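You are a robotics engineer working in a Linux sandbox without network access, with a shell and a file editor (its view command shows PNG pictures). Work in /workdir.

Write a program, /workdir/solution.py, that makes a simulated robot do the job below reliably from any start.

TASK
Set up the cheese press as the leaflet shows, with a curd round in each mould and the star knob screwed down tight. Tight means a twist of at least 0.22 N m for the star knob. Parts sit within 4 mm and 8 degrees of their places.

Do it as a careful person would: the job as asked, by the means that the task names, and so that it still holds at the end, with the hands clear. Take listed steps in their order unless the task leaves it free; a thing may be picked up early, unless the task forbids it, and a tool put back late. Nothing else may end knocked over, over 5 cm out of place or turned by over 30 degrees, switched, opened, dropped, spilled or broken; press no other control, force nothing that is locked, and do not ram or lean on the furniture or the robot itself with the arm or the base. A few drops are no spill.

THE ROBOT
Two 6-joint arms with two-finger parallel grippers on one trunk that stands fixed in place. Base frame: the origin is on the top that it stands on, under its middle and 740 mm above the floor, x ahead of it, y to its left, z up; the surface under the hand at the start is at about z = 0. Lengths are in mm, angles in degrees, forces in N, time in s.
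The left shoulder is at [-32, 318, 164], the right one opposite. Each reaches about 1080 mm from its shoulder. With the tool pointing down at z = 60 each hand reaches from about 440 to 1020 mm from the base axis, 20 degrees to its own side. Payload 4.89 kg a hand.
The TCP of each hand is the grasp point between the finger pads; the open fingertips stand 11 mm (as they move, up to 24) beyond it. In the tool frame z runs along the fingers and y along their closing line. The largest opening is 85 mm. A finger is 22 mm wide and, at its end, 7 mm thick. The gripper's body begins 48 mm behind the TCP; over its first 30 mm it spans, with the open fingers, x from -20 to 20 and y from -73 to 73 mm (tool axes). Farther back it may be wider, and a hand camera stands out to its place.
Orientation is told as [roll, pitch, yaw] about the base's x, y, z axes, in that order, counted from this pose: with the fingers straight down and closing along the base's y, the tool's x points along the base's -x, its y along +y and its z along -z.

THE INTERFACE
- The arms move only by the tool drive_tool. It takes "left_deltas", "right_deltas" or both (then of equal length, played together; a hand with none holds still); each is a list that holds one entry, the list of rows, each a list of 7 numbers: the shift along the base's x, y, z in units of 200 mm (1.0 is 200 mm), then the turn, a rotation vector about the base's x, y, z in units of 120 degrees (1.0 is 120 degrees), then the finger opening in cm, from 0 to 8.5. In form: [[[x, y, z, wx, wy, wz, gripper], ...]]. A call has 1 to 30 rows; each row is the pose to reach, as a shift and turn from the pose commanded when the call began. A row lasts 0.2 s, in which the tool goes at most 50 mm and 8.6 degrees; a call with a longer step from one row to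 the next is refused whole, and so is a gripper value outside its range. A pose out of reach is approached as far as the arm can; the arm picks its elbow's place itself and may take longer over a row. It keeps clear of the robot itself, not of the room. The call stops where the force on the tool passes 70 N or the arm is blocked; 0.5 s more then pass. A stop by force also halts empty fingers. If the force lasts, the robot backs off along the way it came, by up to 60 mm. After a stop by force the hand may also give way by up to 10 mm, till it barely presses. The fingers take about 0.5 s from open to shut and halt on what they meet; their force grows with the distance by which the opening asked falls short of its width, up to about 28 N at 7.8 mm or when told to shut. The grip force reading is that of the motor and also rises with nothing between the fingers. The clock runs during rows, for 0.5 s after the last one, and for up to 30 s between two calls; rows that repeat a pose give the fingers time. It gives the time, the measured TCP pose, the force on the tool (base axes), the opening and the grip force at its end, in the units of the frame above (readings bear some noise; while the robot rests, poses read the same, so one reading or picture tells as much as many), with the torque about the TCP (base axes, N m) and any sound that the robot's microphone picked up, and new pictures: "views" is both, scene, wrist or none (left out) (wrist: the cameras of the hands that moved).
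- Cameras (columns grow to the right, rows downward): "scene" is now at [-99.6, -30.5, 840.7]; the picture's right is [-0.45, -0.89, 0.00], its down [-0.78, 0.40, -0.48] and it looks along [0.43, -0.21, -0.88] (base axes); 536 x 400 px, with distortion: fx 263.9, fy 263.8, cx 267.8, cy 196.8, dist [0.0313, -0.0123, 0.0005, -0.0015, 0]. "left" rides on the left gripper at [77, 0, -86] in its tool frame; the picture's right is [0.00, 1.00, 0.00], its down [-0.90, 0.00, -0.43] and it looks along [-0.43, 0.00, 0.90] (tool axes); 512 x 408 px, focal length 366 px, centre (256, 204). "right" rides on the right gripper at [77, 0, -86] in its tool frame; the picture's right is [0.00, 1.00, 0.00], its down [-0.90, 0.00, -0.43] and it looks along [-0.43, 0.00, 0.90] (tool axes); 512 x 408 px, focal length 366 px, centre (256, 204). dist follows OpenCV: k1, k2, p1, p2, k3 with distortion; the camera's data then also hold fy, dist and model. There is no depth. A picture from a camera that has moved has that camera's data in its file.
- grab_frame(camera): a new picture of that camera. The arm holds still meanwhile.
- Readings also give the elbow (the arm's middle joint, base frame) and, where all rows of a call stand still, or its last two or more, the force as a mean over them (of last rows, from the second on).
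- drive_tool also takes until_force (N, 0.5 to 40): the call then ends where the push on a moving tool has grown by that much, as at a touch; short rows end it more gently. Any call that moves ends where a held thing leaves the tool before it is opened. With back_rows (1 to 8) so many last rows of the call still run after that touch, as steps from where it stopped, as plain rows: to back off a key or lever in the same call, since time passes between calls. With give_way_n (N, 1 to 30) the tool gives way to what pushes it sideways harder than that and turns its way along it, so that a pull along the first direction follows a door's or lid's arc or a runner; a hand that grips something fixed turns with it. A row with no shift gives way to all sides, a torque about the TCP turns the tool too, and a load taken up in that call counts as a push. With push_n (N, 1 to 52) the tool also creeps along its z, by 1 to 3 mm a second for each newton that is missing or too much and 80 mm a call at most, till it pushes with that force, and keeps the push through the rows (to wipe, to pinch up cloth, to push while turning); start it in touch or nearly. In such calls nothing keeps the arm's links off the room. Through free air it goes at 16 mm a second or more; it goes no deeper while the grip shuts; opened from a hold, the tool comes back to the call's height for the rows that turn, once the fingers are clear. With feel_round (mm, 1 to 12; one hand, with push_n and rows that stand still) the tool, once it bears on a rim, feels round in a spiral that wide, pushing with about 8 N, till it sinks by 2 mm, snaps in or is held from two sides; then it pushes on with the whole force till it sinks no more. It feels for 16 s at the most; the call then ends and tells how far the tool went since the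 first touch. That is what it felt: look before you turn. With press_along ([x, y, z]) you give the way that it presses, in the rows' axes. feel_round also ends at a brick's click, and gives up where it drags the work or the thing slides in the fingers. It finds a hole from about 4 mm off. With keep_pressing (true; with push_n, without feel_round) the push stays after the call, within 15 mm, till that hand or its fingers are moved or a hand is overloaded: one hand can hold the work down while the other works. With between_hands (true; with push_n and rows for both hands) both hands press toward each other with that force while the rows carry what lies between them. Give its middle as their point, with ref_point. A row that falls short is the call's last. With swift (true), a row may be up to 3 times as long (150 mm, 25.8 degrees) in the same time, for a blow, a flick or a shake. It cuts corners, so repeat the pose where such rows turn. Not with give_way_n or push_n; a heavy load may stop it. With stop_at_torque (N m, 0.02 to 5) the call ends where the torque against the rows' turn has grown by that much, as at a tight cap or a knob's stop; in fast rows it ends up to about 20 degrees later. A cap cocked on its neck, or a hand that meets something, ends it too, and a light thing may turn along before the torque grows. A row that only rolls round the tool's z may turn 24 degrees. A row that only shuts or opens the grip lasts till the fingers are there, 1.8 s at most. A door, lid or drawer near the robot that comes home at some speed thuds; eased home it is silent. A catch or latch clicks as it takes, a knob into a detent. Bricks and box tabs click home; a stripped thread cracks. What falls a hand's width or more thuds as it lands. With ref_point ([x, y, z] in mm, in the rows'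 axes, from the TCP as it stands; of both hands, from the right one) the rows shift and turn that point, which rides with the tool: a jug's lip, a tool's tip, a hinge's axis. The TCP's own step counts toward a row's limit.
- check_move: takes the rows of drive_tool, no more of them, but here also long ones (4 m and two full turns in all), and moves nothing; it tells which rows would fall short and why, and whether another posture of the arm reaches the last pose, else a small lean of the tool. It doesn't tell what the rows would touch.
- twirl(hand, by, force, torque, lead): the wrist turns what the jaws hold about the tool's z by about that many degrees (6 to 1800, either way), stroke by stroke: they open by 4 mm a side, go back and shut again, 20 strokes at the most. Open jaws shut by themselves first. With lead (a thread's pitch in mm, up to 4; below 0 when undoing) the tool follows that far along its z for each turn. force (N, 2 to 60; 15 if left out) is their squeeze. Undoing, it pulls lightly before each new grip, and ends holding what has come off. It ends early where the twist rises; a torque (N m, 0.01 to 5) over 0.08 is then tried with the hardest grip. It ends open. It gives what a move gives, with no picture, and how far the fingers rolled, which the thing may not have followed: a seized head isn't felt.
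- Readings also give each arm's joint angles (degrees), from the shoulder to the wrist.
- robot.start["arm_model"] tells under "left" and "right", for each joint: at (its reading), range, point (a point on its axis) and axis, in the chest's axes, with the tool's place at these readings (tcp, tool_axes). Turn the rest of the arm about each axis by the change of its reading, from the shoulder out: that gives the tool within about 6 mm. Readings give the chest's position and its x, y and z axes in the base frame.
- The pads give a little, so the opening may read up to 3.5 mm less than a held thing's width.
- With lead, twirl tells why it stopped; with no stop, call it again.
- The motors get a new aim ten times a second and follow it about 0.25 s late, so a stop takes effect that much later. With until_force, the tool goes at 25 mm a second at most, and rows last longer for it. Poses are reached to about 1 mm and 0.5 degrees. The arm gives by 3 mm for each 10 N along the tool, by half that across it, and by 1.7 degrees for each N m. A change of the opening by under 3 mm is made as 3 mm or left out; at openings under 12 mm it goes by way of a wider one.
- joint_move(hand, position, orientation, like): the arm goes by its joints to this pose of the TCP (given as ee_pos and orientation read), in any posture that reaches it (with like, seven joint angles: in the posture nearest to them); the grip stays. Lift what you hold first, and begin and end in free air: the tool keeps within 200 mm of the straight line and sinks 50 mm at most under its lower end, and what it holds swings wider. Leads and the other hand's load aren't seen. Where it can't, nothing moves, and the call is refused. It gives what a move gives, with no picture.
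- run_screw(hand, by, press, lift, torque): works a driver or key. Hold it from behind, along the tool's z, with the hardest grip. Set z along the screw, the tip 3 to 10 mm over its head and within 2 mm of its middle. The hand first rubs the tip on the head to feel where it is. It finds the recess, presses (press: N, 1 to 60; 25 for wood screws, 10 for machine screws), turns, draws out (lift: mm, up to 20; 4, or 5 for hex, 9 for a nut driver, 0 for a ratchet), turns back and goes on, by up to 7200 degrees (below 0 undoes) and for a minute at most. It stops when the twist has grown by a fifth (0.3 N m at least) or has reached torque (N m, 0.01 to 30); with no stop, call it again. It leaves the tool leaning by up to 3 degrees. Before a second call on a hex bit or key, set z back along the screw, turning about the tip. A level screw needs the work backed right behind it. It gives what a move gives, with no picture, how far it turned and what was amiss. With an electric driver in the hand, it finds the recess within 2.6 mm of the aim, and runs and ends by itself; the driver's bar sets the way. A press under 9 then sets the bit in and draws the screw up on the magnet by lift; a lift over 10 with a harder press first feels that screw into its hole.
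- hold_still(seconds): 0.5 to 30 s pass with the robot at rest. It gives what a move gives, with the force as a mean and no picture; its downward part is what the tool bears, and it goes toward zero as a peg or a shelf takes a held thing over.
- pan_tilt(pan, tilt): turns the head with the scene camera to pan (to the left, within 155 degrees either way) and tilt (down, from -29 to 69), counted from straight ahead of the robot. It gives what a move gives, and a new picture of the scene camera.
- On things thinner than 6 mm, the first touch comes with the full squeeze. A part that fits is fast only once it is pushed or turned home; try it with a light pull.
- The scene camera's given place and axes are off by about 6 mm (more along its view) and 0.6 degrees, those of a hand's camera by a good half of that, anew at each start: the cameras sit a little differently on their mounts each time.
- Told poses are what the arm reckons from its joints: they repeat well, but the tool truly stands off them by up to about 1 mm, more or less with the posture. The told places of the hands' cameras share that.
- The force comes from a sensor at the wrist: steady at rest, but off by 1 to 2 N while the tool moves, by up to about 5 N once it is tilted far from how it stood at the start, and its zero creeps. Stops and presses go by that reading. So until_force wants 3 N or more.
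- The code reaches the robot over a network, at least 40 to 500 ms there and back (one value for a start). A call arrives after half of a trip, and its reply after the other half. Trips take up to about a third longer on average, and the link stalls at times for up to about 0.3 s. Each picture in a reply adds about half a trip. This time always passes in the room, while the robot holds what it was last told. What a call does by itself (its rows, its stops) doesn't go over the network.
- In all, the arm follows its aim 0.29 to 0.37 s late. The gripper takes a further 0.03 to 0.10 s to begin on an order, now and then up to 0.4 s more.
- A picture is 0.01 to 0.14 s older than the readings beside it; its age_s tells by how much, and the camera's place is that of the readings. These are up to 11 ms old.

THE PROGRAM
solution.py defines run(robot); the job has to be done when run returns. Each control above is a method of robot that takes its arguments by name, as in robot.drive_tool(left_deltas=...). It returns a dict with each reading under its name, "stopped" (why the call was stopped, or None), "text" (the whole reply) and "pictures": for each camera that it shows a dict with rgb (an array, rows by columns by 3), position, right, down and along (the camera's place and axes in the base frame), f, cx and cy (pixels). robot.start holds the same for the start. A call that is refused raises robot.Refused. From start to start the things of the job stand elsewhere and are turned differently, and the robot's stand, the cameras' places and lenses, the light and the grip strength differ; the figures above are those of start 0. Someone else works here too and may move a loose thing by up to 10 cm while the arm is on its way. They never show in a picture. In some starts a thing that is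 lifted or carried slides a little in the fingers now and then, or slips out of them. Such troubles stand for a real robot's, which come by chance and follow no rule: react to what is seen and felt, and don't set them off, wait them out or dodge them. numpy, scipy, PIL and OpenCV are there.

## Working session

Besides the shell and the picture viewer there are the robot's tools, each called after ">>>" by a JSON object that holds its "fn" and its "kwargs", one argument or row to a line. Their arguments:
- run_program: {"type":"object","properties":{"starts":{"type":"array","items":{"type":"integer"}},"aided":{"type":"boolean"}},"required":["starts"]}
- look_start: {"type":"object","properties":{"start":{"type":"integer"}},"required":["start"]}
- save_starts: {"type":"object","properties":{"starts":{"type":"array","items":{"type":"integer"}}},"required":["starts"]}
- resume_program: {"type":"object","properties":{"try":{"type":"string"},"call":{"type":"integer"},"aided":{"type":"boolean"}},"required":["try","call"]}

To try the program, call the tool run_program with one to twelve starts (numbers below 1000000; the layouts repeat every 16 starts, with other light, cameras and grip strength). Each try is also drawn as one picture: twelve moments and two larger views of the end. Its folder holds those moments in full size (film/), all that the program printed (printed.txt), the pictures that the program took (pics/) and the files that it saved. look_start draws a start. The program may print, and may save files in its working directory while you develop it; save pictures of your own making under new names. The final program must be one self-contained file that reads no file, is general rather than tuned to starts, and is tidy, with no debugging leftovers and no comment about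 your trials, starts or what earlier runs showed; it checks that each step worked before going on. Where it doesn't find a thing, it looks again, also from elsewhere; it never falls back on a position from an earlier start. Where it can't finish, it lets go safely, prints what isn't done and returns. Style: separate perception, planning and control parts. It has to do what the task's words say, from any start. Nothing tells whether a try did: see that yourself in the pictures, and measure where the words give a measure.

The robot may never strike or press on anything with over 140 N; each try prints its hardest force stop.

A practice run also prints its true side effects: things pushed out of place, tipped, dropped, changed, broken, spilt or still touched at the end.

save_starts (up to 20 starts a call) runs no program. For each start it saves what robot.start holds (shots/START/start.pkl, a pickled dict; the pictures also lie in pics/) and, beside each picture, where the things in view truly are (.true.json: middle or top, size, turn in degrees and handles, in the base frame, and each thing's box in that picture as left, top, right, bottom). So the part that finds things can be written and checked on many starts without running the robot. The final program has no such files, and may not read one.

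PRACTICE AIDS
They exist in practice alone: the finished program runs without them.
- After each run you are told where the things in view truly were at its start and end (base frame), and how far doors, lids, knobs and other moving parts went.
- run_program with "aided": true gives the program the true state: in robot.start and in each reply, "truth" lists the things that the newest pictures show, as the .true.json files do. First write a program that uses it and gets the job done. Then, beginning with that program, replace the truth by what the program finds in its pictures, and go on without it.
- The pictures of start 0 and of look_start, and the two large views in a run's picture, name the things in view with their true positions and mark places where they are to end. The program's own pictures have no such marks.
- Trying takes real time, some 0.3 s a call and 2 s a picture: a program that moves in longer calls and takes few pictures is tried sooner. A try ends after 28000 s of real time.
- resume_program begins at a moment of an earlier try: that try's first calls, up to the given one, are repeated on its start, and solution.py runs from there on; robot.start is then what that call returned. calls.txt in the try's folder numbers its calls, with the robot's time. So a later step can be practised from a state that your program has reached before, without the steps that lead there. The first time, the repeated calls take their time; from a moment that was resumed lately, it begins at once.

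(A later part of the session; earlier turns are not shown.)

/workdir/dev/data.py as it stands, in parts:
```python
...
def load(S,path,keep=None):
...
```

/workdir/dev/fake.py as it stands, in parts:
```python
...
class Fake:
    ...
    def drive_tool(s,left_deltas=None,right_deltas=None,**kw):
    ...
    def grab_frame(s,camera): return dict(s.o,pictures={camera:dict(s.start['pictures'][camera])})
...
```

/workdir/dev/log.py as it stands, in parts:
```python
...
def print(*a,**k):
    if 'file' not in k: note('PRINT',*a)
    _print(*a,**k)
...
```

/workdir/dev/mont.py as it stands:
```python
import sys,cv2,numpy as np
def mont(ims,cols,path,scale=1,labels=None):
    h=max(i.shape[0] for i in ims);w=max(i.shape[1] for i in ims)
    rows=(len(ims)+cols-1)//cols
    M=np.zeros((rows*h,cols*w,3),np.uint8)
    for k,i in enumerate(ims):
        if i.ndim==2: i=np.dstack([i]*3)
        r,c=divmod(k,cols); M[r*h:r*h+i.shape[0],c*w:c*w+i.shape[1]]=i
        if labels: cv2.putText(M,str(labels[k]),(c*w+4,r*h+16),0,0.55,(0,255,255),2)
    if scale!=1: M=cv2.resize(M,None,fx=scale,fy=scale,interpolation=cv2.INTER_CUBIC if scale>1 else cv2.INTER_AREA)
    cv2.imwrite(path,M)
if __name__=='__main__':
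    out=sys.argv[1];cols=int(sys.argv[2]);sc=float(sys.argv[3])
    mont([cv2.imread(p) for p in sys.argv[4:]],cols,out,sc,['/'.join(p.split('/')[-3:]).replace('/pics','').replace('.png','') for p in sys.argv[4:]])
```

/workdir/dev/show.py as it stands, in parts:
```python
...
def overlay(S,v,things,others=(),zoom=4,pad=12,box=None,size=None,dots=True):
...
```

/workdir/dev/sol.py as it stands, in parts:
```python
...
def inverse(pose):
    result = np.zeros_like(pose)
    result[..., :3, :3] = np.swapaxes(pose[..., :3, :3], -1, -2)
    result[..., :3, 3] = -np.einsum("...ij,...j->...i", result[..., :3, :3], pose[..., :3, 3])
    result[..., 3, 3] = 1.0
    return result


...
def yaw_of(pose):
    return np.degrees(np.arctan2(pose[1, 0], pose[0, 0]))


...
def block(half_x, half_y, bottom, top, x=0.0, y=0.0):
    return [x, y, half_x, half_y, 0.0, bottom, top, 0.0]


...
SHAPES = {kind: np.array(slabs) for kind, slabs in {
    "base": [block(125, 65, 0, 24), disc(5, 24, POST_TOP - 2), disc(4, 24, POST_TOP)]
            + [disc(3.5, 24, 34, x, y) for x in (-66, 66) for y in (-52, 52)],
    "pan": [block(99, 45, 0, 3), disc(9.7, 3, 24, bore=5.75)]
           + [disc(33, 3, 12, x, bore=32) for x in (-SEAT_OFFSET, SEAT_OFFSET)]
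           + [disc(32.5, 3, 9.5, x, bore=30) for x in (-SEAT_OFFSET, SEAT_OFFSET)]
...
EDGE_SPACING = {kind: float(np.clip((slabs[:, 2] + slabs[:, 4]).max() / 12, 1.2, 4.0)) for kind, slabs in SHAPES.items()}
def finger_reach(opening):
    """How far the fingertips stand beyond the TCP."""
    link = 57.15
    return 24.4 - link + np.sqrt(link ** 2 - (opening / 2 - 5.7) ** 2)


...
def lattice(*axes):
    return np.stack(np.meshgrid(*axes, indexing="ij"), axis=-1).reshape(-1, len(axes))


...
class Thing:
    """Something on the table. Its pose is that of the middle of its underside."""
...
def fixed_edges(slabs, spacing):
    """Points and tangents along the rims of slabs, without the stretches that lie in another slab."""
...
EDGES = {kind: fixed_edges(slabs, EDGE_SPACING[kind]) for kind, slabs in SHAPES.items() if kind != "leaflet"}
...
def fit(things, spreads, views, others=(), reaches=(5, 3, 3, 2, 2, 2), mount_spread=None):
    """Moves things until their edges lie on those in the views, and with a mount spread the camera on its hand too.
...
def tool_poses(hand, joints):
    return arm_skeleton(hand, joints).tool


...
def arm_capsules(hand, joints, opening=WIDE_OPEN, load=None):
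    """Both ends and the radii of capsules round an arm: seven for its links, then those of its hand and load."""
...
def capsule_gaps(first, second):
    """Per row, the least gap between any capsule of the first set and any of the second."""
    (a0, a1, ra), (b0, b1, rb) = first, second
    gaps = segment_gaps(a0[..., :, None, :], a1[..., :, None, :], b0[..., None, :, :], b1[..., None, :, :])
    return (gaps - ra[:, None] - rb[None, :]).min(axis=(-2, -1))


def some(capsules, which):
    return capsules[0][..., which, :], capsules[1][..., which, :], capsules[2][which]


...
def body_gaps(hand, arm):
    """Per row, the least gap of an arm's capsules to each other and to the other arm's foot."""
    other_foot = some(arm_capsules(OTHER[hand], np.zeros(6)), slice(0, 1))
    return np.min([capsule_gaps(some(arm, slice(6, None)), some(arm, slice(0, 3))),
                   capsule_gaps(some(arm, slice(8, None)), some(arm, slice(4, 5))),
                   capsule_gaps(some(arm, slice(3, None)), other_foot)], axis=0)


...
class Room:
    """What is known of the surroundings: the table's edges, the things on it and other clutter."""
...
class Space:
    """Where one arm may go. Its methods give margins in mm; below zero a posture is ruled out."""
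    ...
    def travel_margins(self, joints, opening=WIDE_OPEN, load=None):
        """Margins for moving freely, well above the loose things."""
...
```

View /workdir/view/a.png

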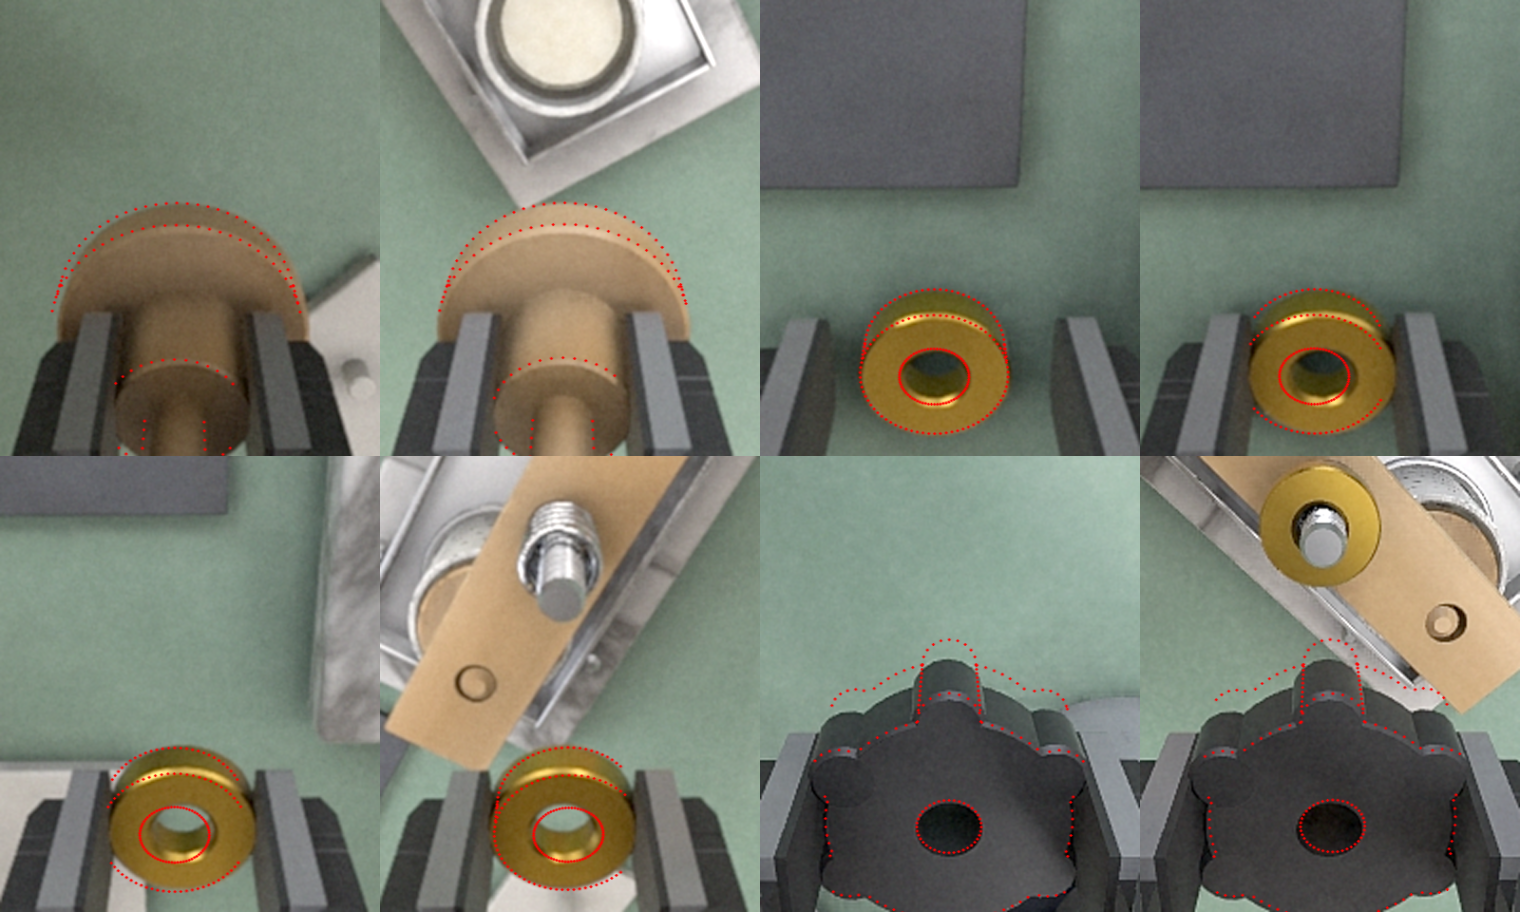

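```bash
cd /workdir/dev; export OMP_NUM_THREADS=1 OPENBLAS_NUM_THREADS=1; cat > tmp.py <<'E'
import sol as S,numpy as np,cv2,data,show,sys,copy
from mont import mont
np.set_printoptions(precision=2,suppress=True,linewidth=200)
def pads(w):
    tip=S.finger_reach(w)
    sl=np.array([S.block(11,3.75,tip-37.5,tip,y=s*(w/2+3.75)) for s in(-1,1)])
    S.SHAPES['pads']=sl;S.EDGE_SPACING['pads']=1.0
    P,T=S.fixed_edges(sl,1.0)
    c=S.lattice([-11,11],[-w/2-7.5,-w/2,w/2,w/2+7.5],np.arange(tip-36,tip-1,1.0))
    S.EDGES['pads']=(np.vstack([P,c]),np.vstack([T,np.tile(S.UP,(len(c),1))]))
ims=[]
for run in ('013_start11','013_start8','013_start2','013_start13','013_start5','013_start4'):
    V=data.load(S,f'/workdir/runs/{run}/log.pkl',lambda l:l['tag'] in('calibrate','take'))
    for h in S.HANDS:
        W=[v for v in V if v.cam==h];cal=[v for v in W if v.tag=='calibrate']
        print(run,h,len(cal),[round(S.yaw_of(v.tool)) for v in cal])
        W=[v for v in W if v.tag=='take' and not v.log['load']]
        seen=set()
        for v in W:
            w=v.opening
            if round(w/10) in seen or len(seen)>2: continue
            seen.add(round(w/10))
            pads(w);tool=v.tool;v.tool=None;v.capsules=[c[:1] for c in v.capsules]
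            t=S.Thing('pads',tool.copy());sh=S.fit([t],[np.array([2,2,2,.01,.01,.01])],[v],(),(8,6,4,3,2,2,2))[0]
            print('    ',round(w,1),round(sh,2),(S.inverse(tool)@t.pose)[:3,3])
            if run=='013_start11': ims.append(show.overlay(S,v,[t],(),box=(100,200,412,408),zoom=2))
mont(ims,2,'../view/a.png',0.95)
E
python3 tmp.py
```

```text
013_start11 left 6 [-40, 0, 60, 120, -180, -120]
     68.4 0.36 [ 0.94 -0.48 -1.  ]
     45.2 0.45 [-0.19 -0.52  0.27]
     44.8 0.51 [ 0.2   0.08 -0.24]
013_start11 right 6 [0, -60, -120, -180, 120, 80]
     8.8 0.7 [-4.2  -0.08  3.47]
     2.8 0.81 [-6.46  0.19  5.58]
     76.8 0.6 [ 0.24 -0.45 -1.31]
013_start8 left 6 [0, 60, 120, -180, -120, -60]
     8.3 0.53 [-2.89 -0.15  1.6 ]
     2.7 0.72 [-5.93 -0.3   5.07]
     76.0 0.44 [-0.18  0.22 -1.06]
013_start8 right 6 [0, -60, -120, -180, 120, 80]
     76.0 0.39 [-0.31 -0.4  -1.32]
     58.0 0.37 [-1.37 -0.34  0.35]
     67.2 0.41 [-0.87 -0.27 -0.08]
013_start2 left 6 [-40, 0, 60, 120, -180, -120]
     8.1 0.37 [-2.65 -0.82  0.6 ]
     2.9 0.47 [-3.77 -0.68  2.12]
     76.4 0.4 [ 0.64  0.09 -0.7 ]
013_start2 right 6 [-60, -120, 180, 120, 60, 20]
     68.0 0.37 [-0.11  0.47  0.12]
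     44.5 0.43 [-0.44  0.42 -1.09]
013_start13 left 6 [-120, 180, 120, 60, 0, -40]
     8.5 0.65 [-4.1   0.11  2.27]
     2.9 0.7 [-7.35 -0.    5.75]
     76.8 0.43 [ 0.03 -0.54 -1.07]
013_start13 right 6 [-60, -120, -180, 120, 60, 20]
     68.0 0.46 [ 0.43 -0.08 -0.43]
     44.5 0.47 [-0.53 -0.12 -1.  ]
013_start5 left 6 [-40, 0, 60, 120, -180, -120]
     8.6 0.68 [-3.38  0.22  1.54]
013_start5 right 6 [0, -60, -120, -180, 120, 60]
013_start4 left 0 []
013_start4 right 6 [20, 60, 120, -180, -120, -60]
```

View /workdir/view/a.png

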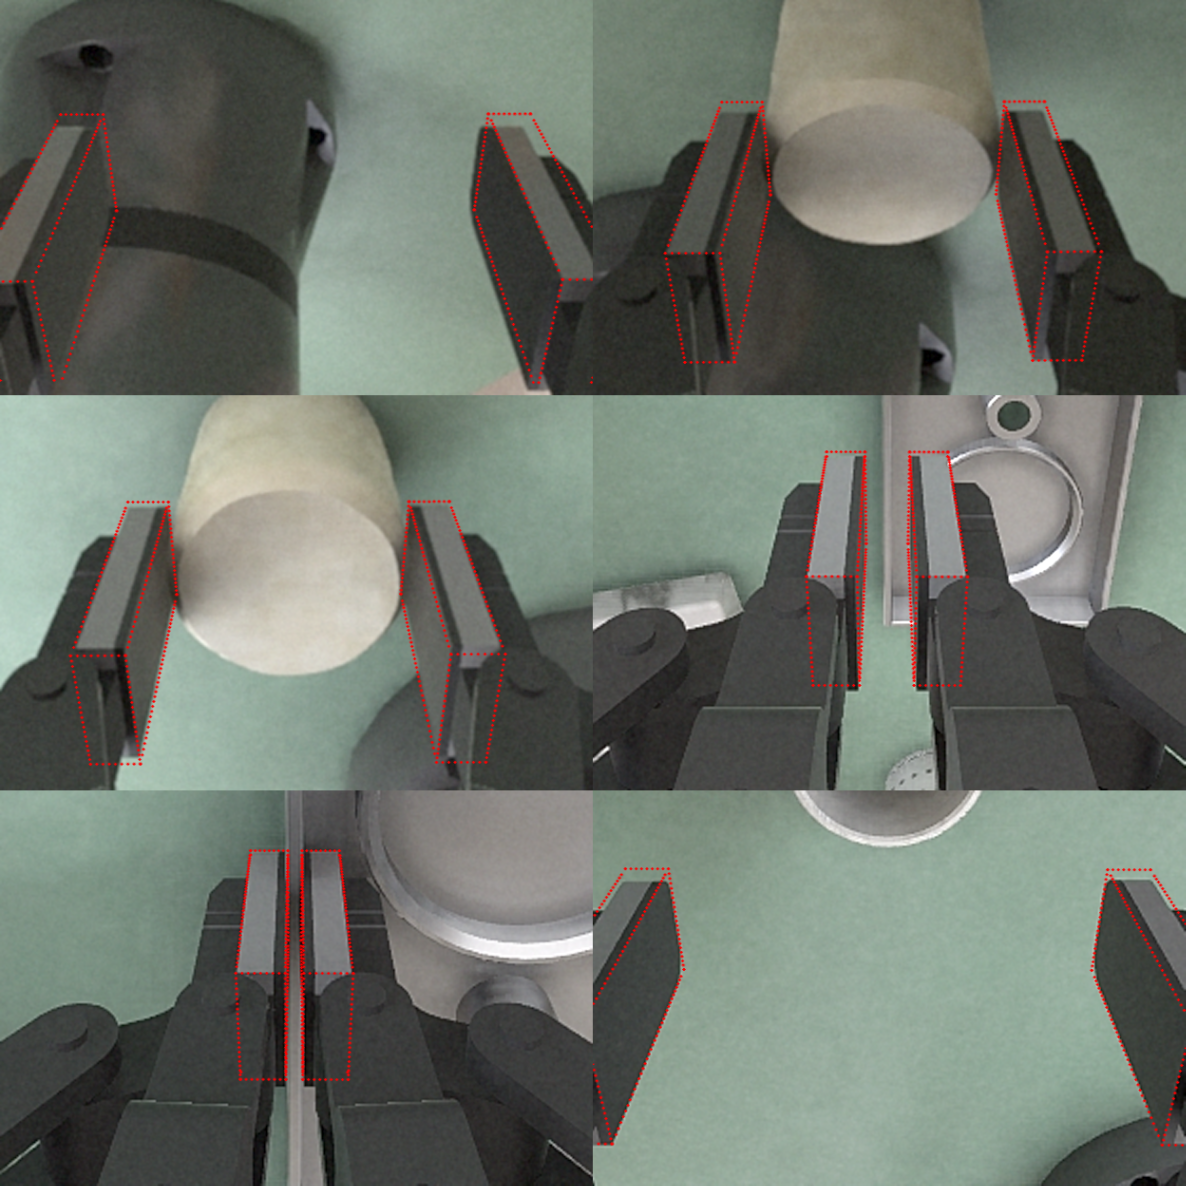

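```bash
cd /workdir/dev; export OMP_NUM_THREADS=1 OPENBLAS_NUM_THREADS=1; cat > snap.py <<'E'
import pickle,numpy as np
def room_of(S,d):
    r=S.Room(d['edges']);r.things=[S.Thing(k,p) for k,p in d['things']];r.clutter=d['clutter'];r.bare_cells=d['bare'];r.travel_height=d['height'];return r
def snaps(run): return pickle.load(open(f'/workdir/runs/{run}/snaps.pkl','rb'))
def log(run): return pickle.load(open(f'/workdir/runs/{run}/log.pkl','rb'))
def joints(l,h): return np.delete(np.array(l['reading'][h+'_joint angles'],float),2)
E
cat > tmp.py <<'E'
import sol as S,numpy as np,snap
np.set_printoptions(precision=1,suppress=True,linewidth=200)
for run in('013_start4','013_start5'):
  L=snap.log(run);d=list(snap.snaps(run).values())[0];room=snap.room_of(S,d);print(room.edges,len(room.clutter))
  for l in L:
    if l['tag']!='take': print(l['n'],l['tag'],list(l['picture']),snap.joints(l,'left'),snap.joints(l,'right'))
  if run.endswith('4'):
    q=snap.joints(L[-1],'left');sp=S.Space(room,'left',other_joints=np.array([-144,-5,40,35,90,-114.5]))
    print(sp.travel_margins(q),S.Space(room,'left').travel_margins(q))
    arm=S.arm_capsules('left',q);print(S.body_gaps('left',arm),S.capsule_gaps(S.some(arm,slice(2,None)),S.MAST_CAPSULES),S.tool_poses('left',q)[0,:3,3])
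E
python3 tmp.py | cut -c1-150 | awk 'NR<6 || (NR%2==0)'; cat > ../solution.py <<'E'
def run(robot):
    for op in (4.4,4.1,3.8,3.5,3.2,2.9,2.6,6.8):
        o=robot.drive_tool(left_deltas=[[[0,0,0,0,0,0,op]]])
        o=robot.hold_still(seconds=0.5)
        print(op,o['left_grip_width'],o['left_grasp_force'],o['left_wrist_force'])
        robot.grab_frame(camera='left')
E
```

```text
[[   0.7    0.7  678.8]
 [  -0.7    0.7  339.4]
 [  -0.7   -0.7  403.1]
 [   0.7   -0.7 1166.7]] 791
3 prepare ['scene'] [39.8 20.4 66.8 87.2 89.9 39.9] [-74.7 -12.6 102.1  89.4  90.1 -74.6]
4 prepare ['scene'] [39.8 20.4 66.8 87.2 89.9 39.9] [-74.7 -12.6 102.1  89.4  90.1 -74.6]
8 tour ['left'] [  53.9   29.7   62.9  115.8  100.2 -158.3] [-74.7 -12.6 102.1  89.4  90.1 -74.6]
15 tour ['left'] [ 59.3  52.8  23.1  98.3  77.7 151.8] [-159.8   -5.3   40.6   35.7   90.2  -74.6]
29 tour ['left'] [   5.3  -47.   125.1   89.5  112.8 -116.8] [-99.8 -10.4  43.8  33.6  90.3 -74.8]
33 tour ['left'] [  48.3   36.8   51.8  112.1   97.8 -163.5] [-99.8 -10.4  43.8  33.6  90.3 -74.8]
38 tour ['left'] [126.4 -12.4 102.2  74.2 110.3 -50.8] [-112.1   -4.9   39.9   34.7   89.9  -75.2]
43 tour ['left'] [ 86.7  15.3  83.  119.9  76.7 149.2] [-112.1   -4.9   39.9   34.7   89.9  -75.2]
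48 tour ['left'] [ 30.3  45.7  35.9 103.4  78.  152.6] [-160.    -5.3   40.4   35.4   90.1  -75.2]
52 tour ['left'] [22.8 27.1 55.1 57.1 93.7 -6.8] [-160.    -5.2   40.4   35.4   90.   -75.2]
57 tour ['right'] [ 130.3   -7.6  104.3  105.5  113.4 -111.3] [-70.9  22.3  63.9  69.4  71.4  46.5]
61 tour ['right'] [ 130.3   -7.6  104.3  105.5  113.4 -111.3] [-41.  -12.6 104.   82.6 113.5 -69.2]
66 calibrate ['right'] [ 130.3   -7.6  104.3  105.5  113.4 -111.3] [ -7.8 -45.9 119.   73.1  89.7 152.4]
70 calibrate ['right'] [ 130.3   -7.6  104.3  105.5  113.4 -111.3] [-10.9 -39.4 117.5  78.4  89.7  49.1]
74 calibrate ['right'] [ 130.3   -7.6  104.3  105.5  113.4 -111.3] [  4.4 -34.4 115.8  81.4  89.7 -55.6]
[30.] [30.]
[[   0.7    0.7  715.5]
 [  -0.7   -0.7  347.3]
3 prepare ['scene'] [36.4 16.3 72.3 88.5 90.  36.4] [-23.4  -4.4  95.3  90.9  90.  -23.4]
6 tour ['left'] [48.3 35.6 46.6 76.9 65.5 77.3] [-23.4  -4.4  95.3  90.9  90.  -23.4]
10 tour ['left'] [56.7 13.4 74.4 65.5 79.1 24.5] [-23.4  -4.4  95.3  90.9  90.  -23.4]
14 tour ['left'] [   5.6  -46.7  125.    89.2  112.9 -116.6] [-23.4  -4.4  95.3  90.9  90.  -23.4]
18 tour ['left'] [  34.8   46.2   32.6   90.   112.7 -117.5] [-23.4  -4.4  95.3  90.9  90.  -23.4]
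25 tour ['left'] [ 77.1   0.6  89.7  71.3 106.6 -39.9] [ 95.8 -22.1  62.2  40.   89.8 -23.5]
29 tour ['left'] [-114.2  -37.8  119.1   78.4  115.1  -83.5] [ 95.8 -22.1  62.2  40.   89.8 -23.5]
33 tour ['left'] [ 52.9 -24.7 116.9 102.8  67.  114.9] [ 95.8 -22.1  62.2  40.   89.8 -23.5]
38 tour ['left'] [124.6   6.8  87.3  92.  114.7 -84.8] [ 95.8 -22.1  62.2  40.   89.8 -23.5]
42 tour ['left'] [ 86.1 -22.9 107.9  64.1 103.9 -31.2] [ 95.8 -22.1  62.2  40.   89.8 -23.5]
47 tour ['right'] [ 86.1 -22.7 107.8  64.  103.8 -31.2] [ -11.3   10.7   89.2  123.6   98.2 -162.8]
51 tour ['right'] [ 86.1 -22.7 107.8  64.  103.8 -31.2] [ 77.4 -22.1 106.5  59.8  95.5 -11.4]
55 calibrate ['right'] [ 86.1 -22.7 107.8  64.  103.8 -31.2] [ 43.3 -26.8 124.1  97.1  90.2 -76.8]
59 calibrate ['right'] [ 86.1 -22.7 107.8  64.  103.8 -31.2] [ 32.  -27.3 124.3  96.8  89.7  31.9]
63 calibrate ['right'] [ 86.1 -22.7 107.8  64.  103.8 -31.2] [ 32.8 -37.1 128.5  91.2  89.9 152.8]
68 calibrate ['left'] [  66.2    9.9   81.5   91.5   90.  -113.9] [-112.3   -5.2   40.2   35.2   89.8  119.8]
72 calibrate ['left'] [63.  15.8 74.3 90.2 90.2  2.9] [-112.3   -5.2   40.2   35.2   89.8  119.8]
76 calibrate ['left'] [ 60.    7.6  84.1  91.6  90.2 120.1] [-112.3   -5.2   40.2   35.2   89.8  119.8]
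```

>>> {"fn": "resume_program", "kwargs": {
  "try": "013_start8",
  "call": 143
}}

```text
start 8: the program ran to its end; ended at 416 s after 24 calls; force stops 0; side effects: none; picture: runs/016_start8/film.png
truly, at the start (base frame, mm): drip pan middle [248.0, 253.0, 12.0], turned 4.0 degrees; cheese mould middle [238.0, 366.0, 28.0], turned 82.0 degrees; curd round middle [125.0, -177.0, 29.0], turned -91.0 degrees; wooden follower middle [102.0, 14.0, 26.0], turned -83.0 degrees; cheese mould middle [467.0, 245.0, 28.0], turned -91.0 degrees; curd round middle [105.0, 95.0, 23.0], turned 159.0 degrees; wooden follower middle [260.0, -179.0, 26.0], turned -89.0 degrees; press bar middle [436.0, 36.0, 8.0], turned -145.0 degrees; press spring middle [357.0, -85.0, 15.0], turned 29.0 degrees; thrust washer middle [525.0, -255.0, 5.0], turned 8.0 degrees; star knob middle [268.0, -306.0, 11.0], turned -139.0 degrees; leaflet middle [672.0, 103.0, 133.0], turned -78.0 degrees; mortar middle [769.0, -545.0, 45.0], turned -20.0 degrees; drying board middle [354.0, -220.0, 14.0], turned -90.0 degrees
truly, at the end (base frame, mm): drip pan middle [233.0, 51.0, 37.0], turned -90.0 degrees; cheese mould middle [234.0, 103.0, 57.0], turned 97.0 degrees; wooden follower middle [102.0, 14.0, 26.0], turned -83.0 degrees; cheese mould middle [233.0, 0.0, 57.0], turned -163.0 degrees; curd round middle [105.0, 95.0, 23.0], turned 159.0 degrees; wooden follower middle [260.0, -179.0, 26.0], turned -89.0 degrees; press bar middle [436.0, 36.0, 8.0], turned -145.0 degrees; thrust washer middle [525.0, -255.0, 5.0], turned 8.0 degrees; press base middle [234.0, 50.0, 91.0], turned -90.0 degrees; cheese slate middle [147.0, -193.0, 3.0], turned -100.0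 degrees
4.4 44.0 0.0 [0.2, -0.2, 0.0]
4.1 40.8 0.1 [0.2, 0.0, 0.2]
3.8 38.1 0.1 [0.5, 0.0, -0.1]
3.5 34.9 0.1 [0.4, 0.1, 0.0]
3.2 31.6 0.1 [0.4, 0.1, 0.2]
2.9 28.7 0.0 [0.3, -0.2, 0.1]
2.6 25.7 0.1 [0.5, -0.2, 0.2]
6.8 68.0 0.1 [0.4, -0.3, 0.3]
```

```bash
cd /workdir; sed -i 's/left/right/g' solution.py
```

```text
(no output)
```

>>> {"fn": "resume_program", "kwargs": {
  "try": "013_start8",
  "call": 143
}}

```text
start 8: the program ran to its end; ended at 414 s after 24 calls; force stops 0; side effects: cp curd1 broken; picture: runs/017_start8/film.png
truly, at the start (base frame, mm): drip pan middle [248.0, 253.0, 12.0], turned 4.0 degrees; cheese mould middle [238.0, 366.0, 28.0], turned 82.0 degrees; curd round middle [125.0, -177.0, 29.0], turned -91.0 degrees; wooden follower middle [102.0, 14.0, 26.0], turned -83.0 degrees; cheese mould middle [467.0, 245.0, 28.0], turned -91.0 degrees; curd round middle [105.0, 95.0, 23.0], turned 159.0 degrees; wooden follower middle [260.0, -179.0, 26.0], turned -89.0 degrees; press bar middle [436.0, 36.0, 8.0], turned -145.0 degrees; press spring middle [357.0, -85.0, 15.0], turned 29.0 degrees; thrust washer middle [525.0, -255.0, 5.0], turned 8.0 degrees; star knob middle [268.0, -306.0, 11.0], turned -139.0 degrees; leaflet middle [672.0, 103.0, 133.0], turned -78.0 degrees; mortar middle [769.0, -545.0, 45.0], turned -20.0 degrees; drying board middle [354.0, -220.0, 14.0], turned -90.0 degrees
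truly, at the end (base frame, mm): drip pan middle [233.0, 51.0, 37.0], turned -90.0 degrees; cheese mould middle [234.0, 103.0, 57.0], turned 97.0 degrees; wooden follower middle [102.0, 14.0, 26.0], turned -83.0 degrees; cheese mould middle [233.0, 0.0, 57.0], turned -163.0 degrees; curd round middle [105.0, 96.0, 23.0], turned 159.0 degrees; wooden follower middle [260.0, -179.0, 26.0], turned -89.0 degrees; press bar middle [436.0, 36.0, 8.0], turned -145.0 degrees; thrust washer middle [525.0, -255.0, 5.0], turned 8.0 degrees; press base middle [234.0, 50.0, 91.0], turned -90.0 degrees; cheese slate middle [147.0, -193.0, 3.0], turned -100.0 degrees
4.4 44.9 1.0 [0.1, 1.3, 1.2]
4.1 41.1 4.2 [0.3, 1.5, 1.2]
3.8 39.3 6.7 [-0.1, 0.7, 3.6]
3.5 36.7 7.1 [-0.2, 0.4, 3.2]
3.2 34.3 7.3 [-0.4, 0.5, 2.9]
2.9 31.6 9.6 [0.1, 0.0, 5.3]
2.6 29.2 9.4 [-0.7, -0.6, 5.2]
6.8 67.7 0.0 [-0.1, 0.8, 0.0]
```

```bash
cd /workdir; cat > solution.py <<'E'
def run(robot):
    for op in (3.8,):
        o=robot.drive_tool(right_deltas=[[[0,0,0,0,0,0,op]]])
        print(op,o['right_grip_width'],o['right_grasp_force'],o['right_wrist_force'])
        o=robot.drive_tool(right_deltas=[[[0,0,.2,0,0,0,op]]])
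        o=robot.hold_still(seconds=10)
        print(op,o['right_grip_width'],o['right_grasp_force'],o['right_wrist_force'])
        o=robot.drive_tool(right_deltas=[[[0,0,-.1,0,0,0,op],[0,0,-.195,0,0,0,op]]])
    o=robot.drive_tool(right_deltas=[[[0,0,0,0,0,0,6.8]]])
    robot.grab_frame(camera='right')
E
```

```text
(no output)
```

>>> {"fn": "resume_program", "kwargs": {
  "try": "013_start8",
  "call": 143
}}

```text
start 8: the program ran to its end; ended at 402 s after 6 calls; force stops 0; side effects: none; picture: runs/018_start8/film.png
truly, at the start (base frame, mm): drip pan middle [248.0, 253.0, 12.0], turned 4.0 degrees; cheese mould middle [238.0, 366.0, 28.0], turned 82.0 degrees; curd round middle [125.0, -177.0, 29.0], turned -91.0 degrees; wooden follower middle [102.0, 14.0, 26.0], turned -83.0 degrees; cheese mould middle [467.0, 245.0, 28.0], turned -91.0 degrees; curd round middle [105.0, 95.0, 23.0], turned 159.0 degrees; wooden follower middle [260.0, -179.0, 26.0], turned -89.0 degrees; press bar middle [436.0, 36.0, 8.0], turned -145.0 degrees; press spring middle [357.0, -85.0, 15.0], turned 29.0 degrees; thrust washer middle [525.0, -255.0, 5.0], turned 8.0 degrees; star knob middle [268.0, -306.0, 11.0], turned -139.0 degrees; leaflet middle [672.0, 103.0, 133.0], turned -78.0 degrees; mortar middle [769.0, -545.0, 45.0], turned -20.0 degrees; drying board middle [354.0, -220.0, 14.0], turned -90.0 degrees
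truly, at the end (base frame, mm): drip pan middle [233.0, 51.0, 37.0], turned -90.0 degrees; cheese mould middle [234.0, 103.0, 57.0], turned 97.0 degrees; wooden follower middle [102.0, 14.0, 26.0], turned -83.0 degrees; cheese mould middle [233.0, 0.0, 57.0], turned -163.0 degrees; curd round middle [105.0, 95.0, 23.0], turned 158.0 degrees; wooden follower middle [260.0, -179.0, 26.0], turned -89.0 degrees; press bar middle [436.0, 36.0, 8.0], turned -145.0 degrees; thrust washer middle [525.0, -255.0, 5.0], turned 8.0 degrees; press base middle [234.0, 50.0, 91.0], turned -90.0 degrees; cheese slate middle [147.0, -193.0, 3.0], turned -100.0 degrees
3.8 39.6 5.3 [-0.7, 0.4, 3.3]
3.8 39.6 5.5 [0.2, 0.2, -1.4]
```

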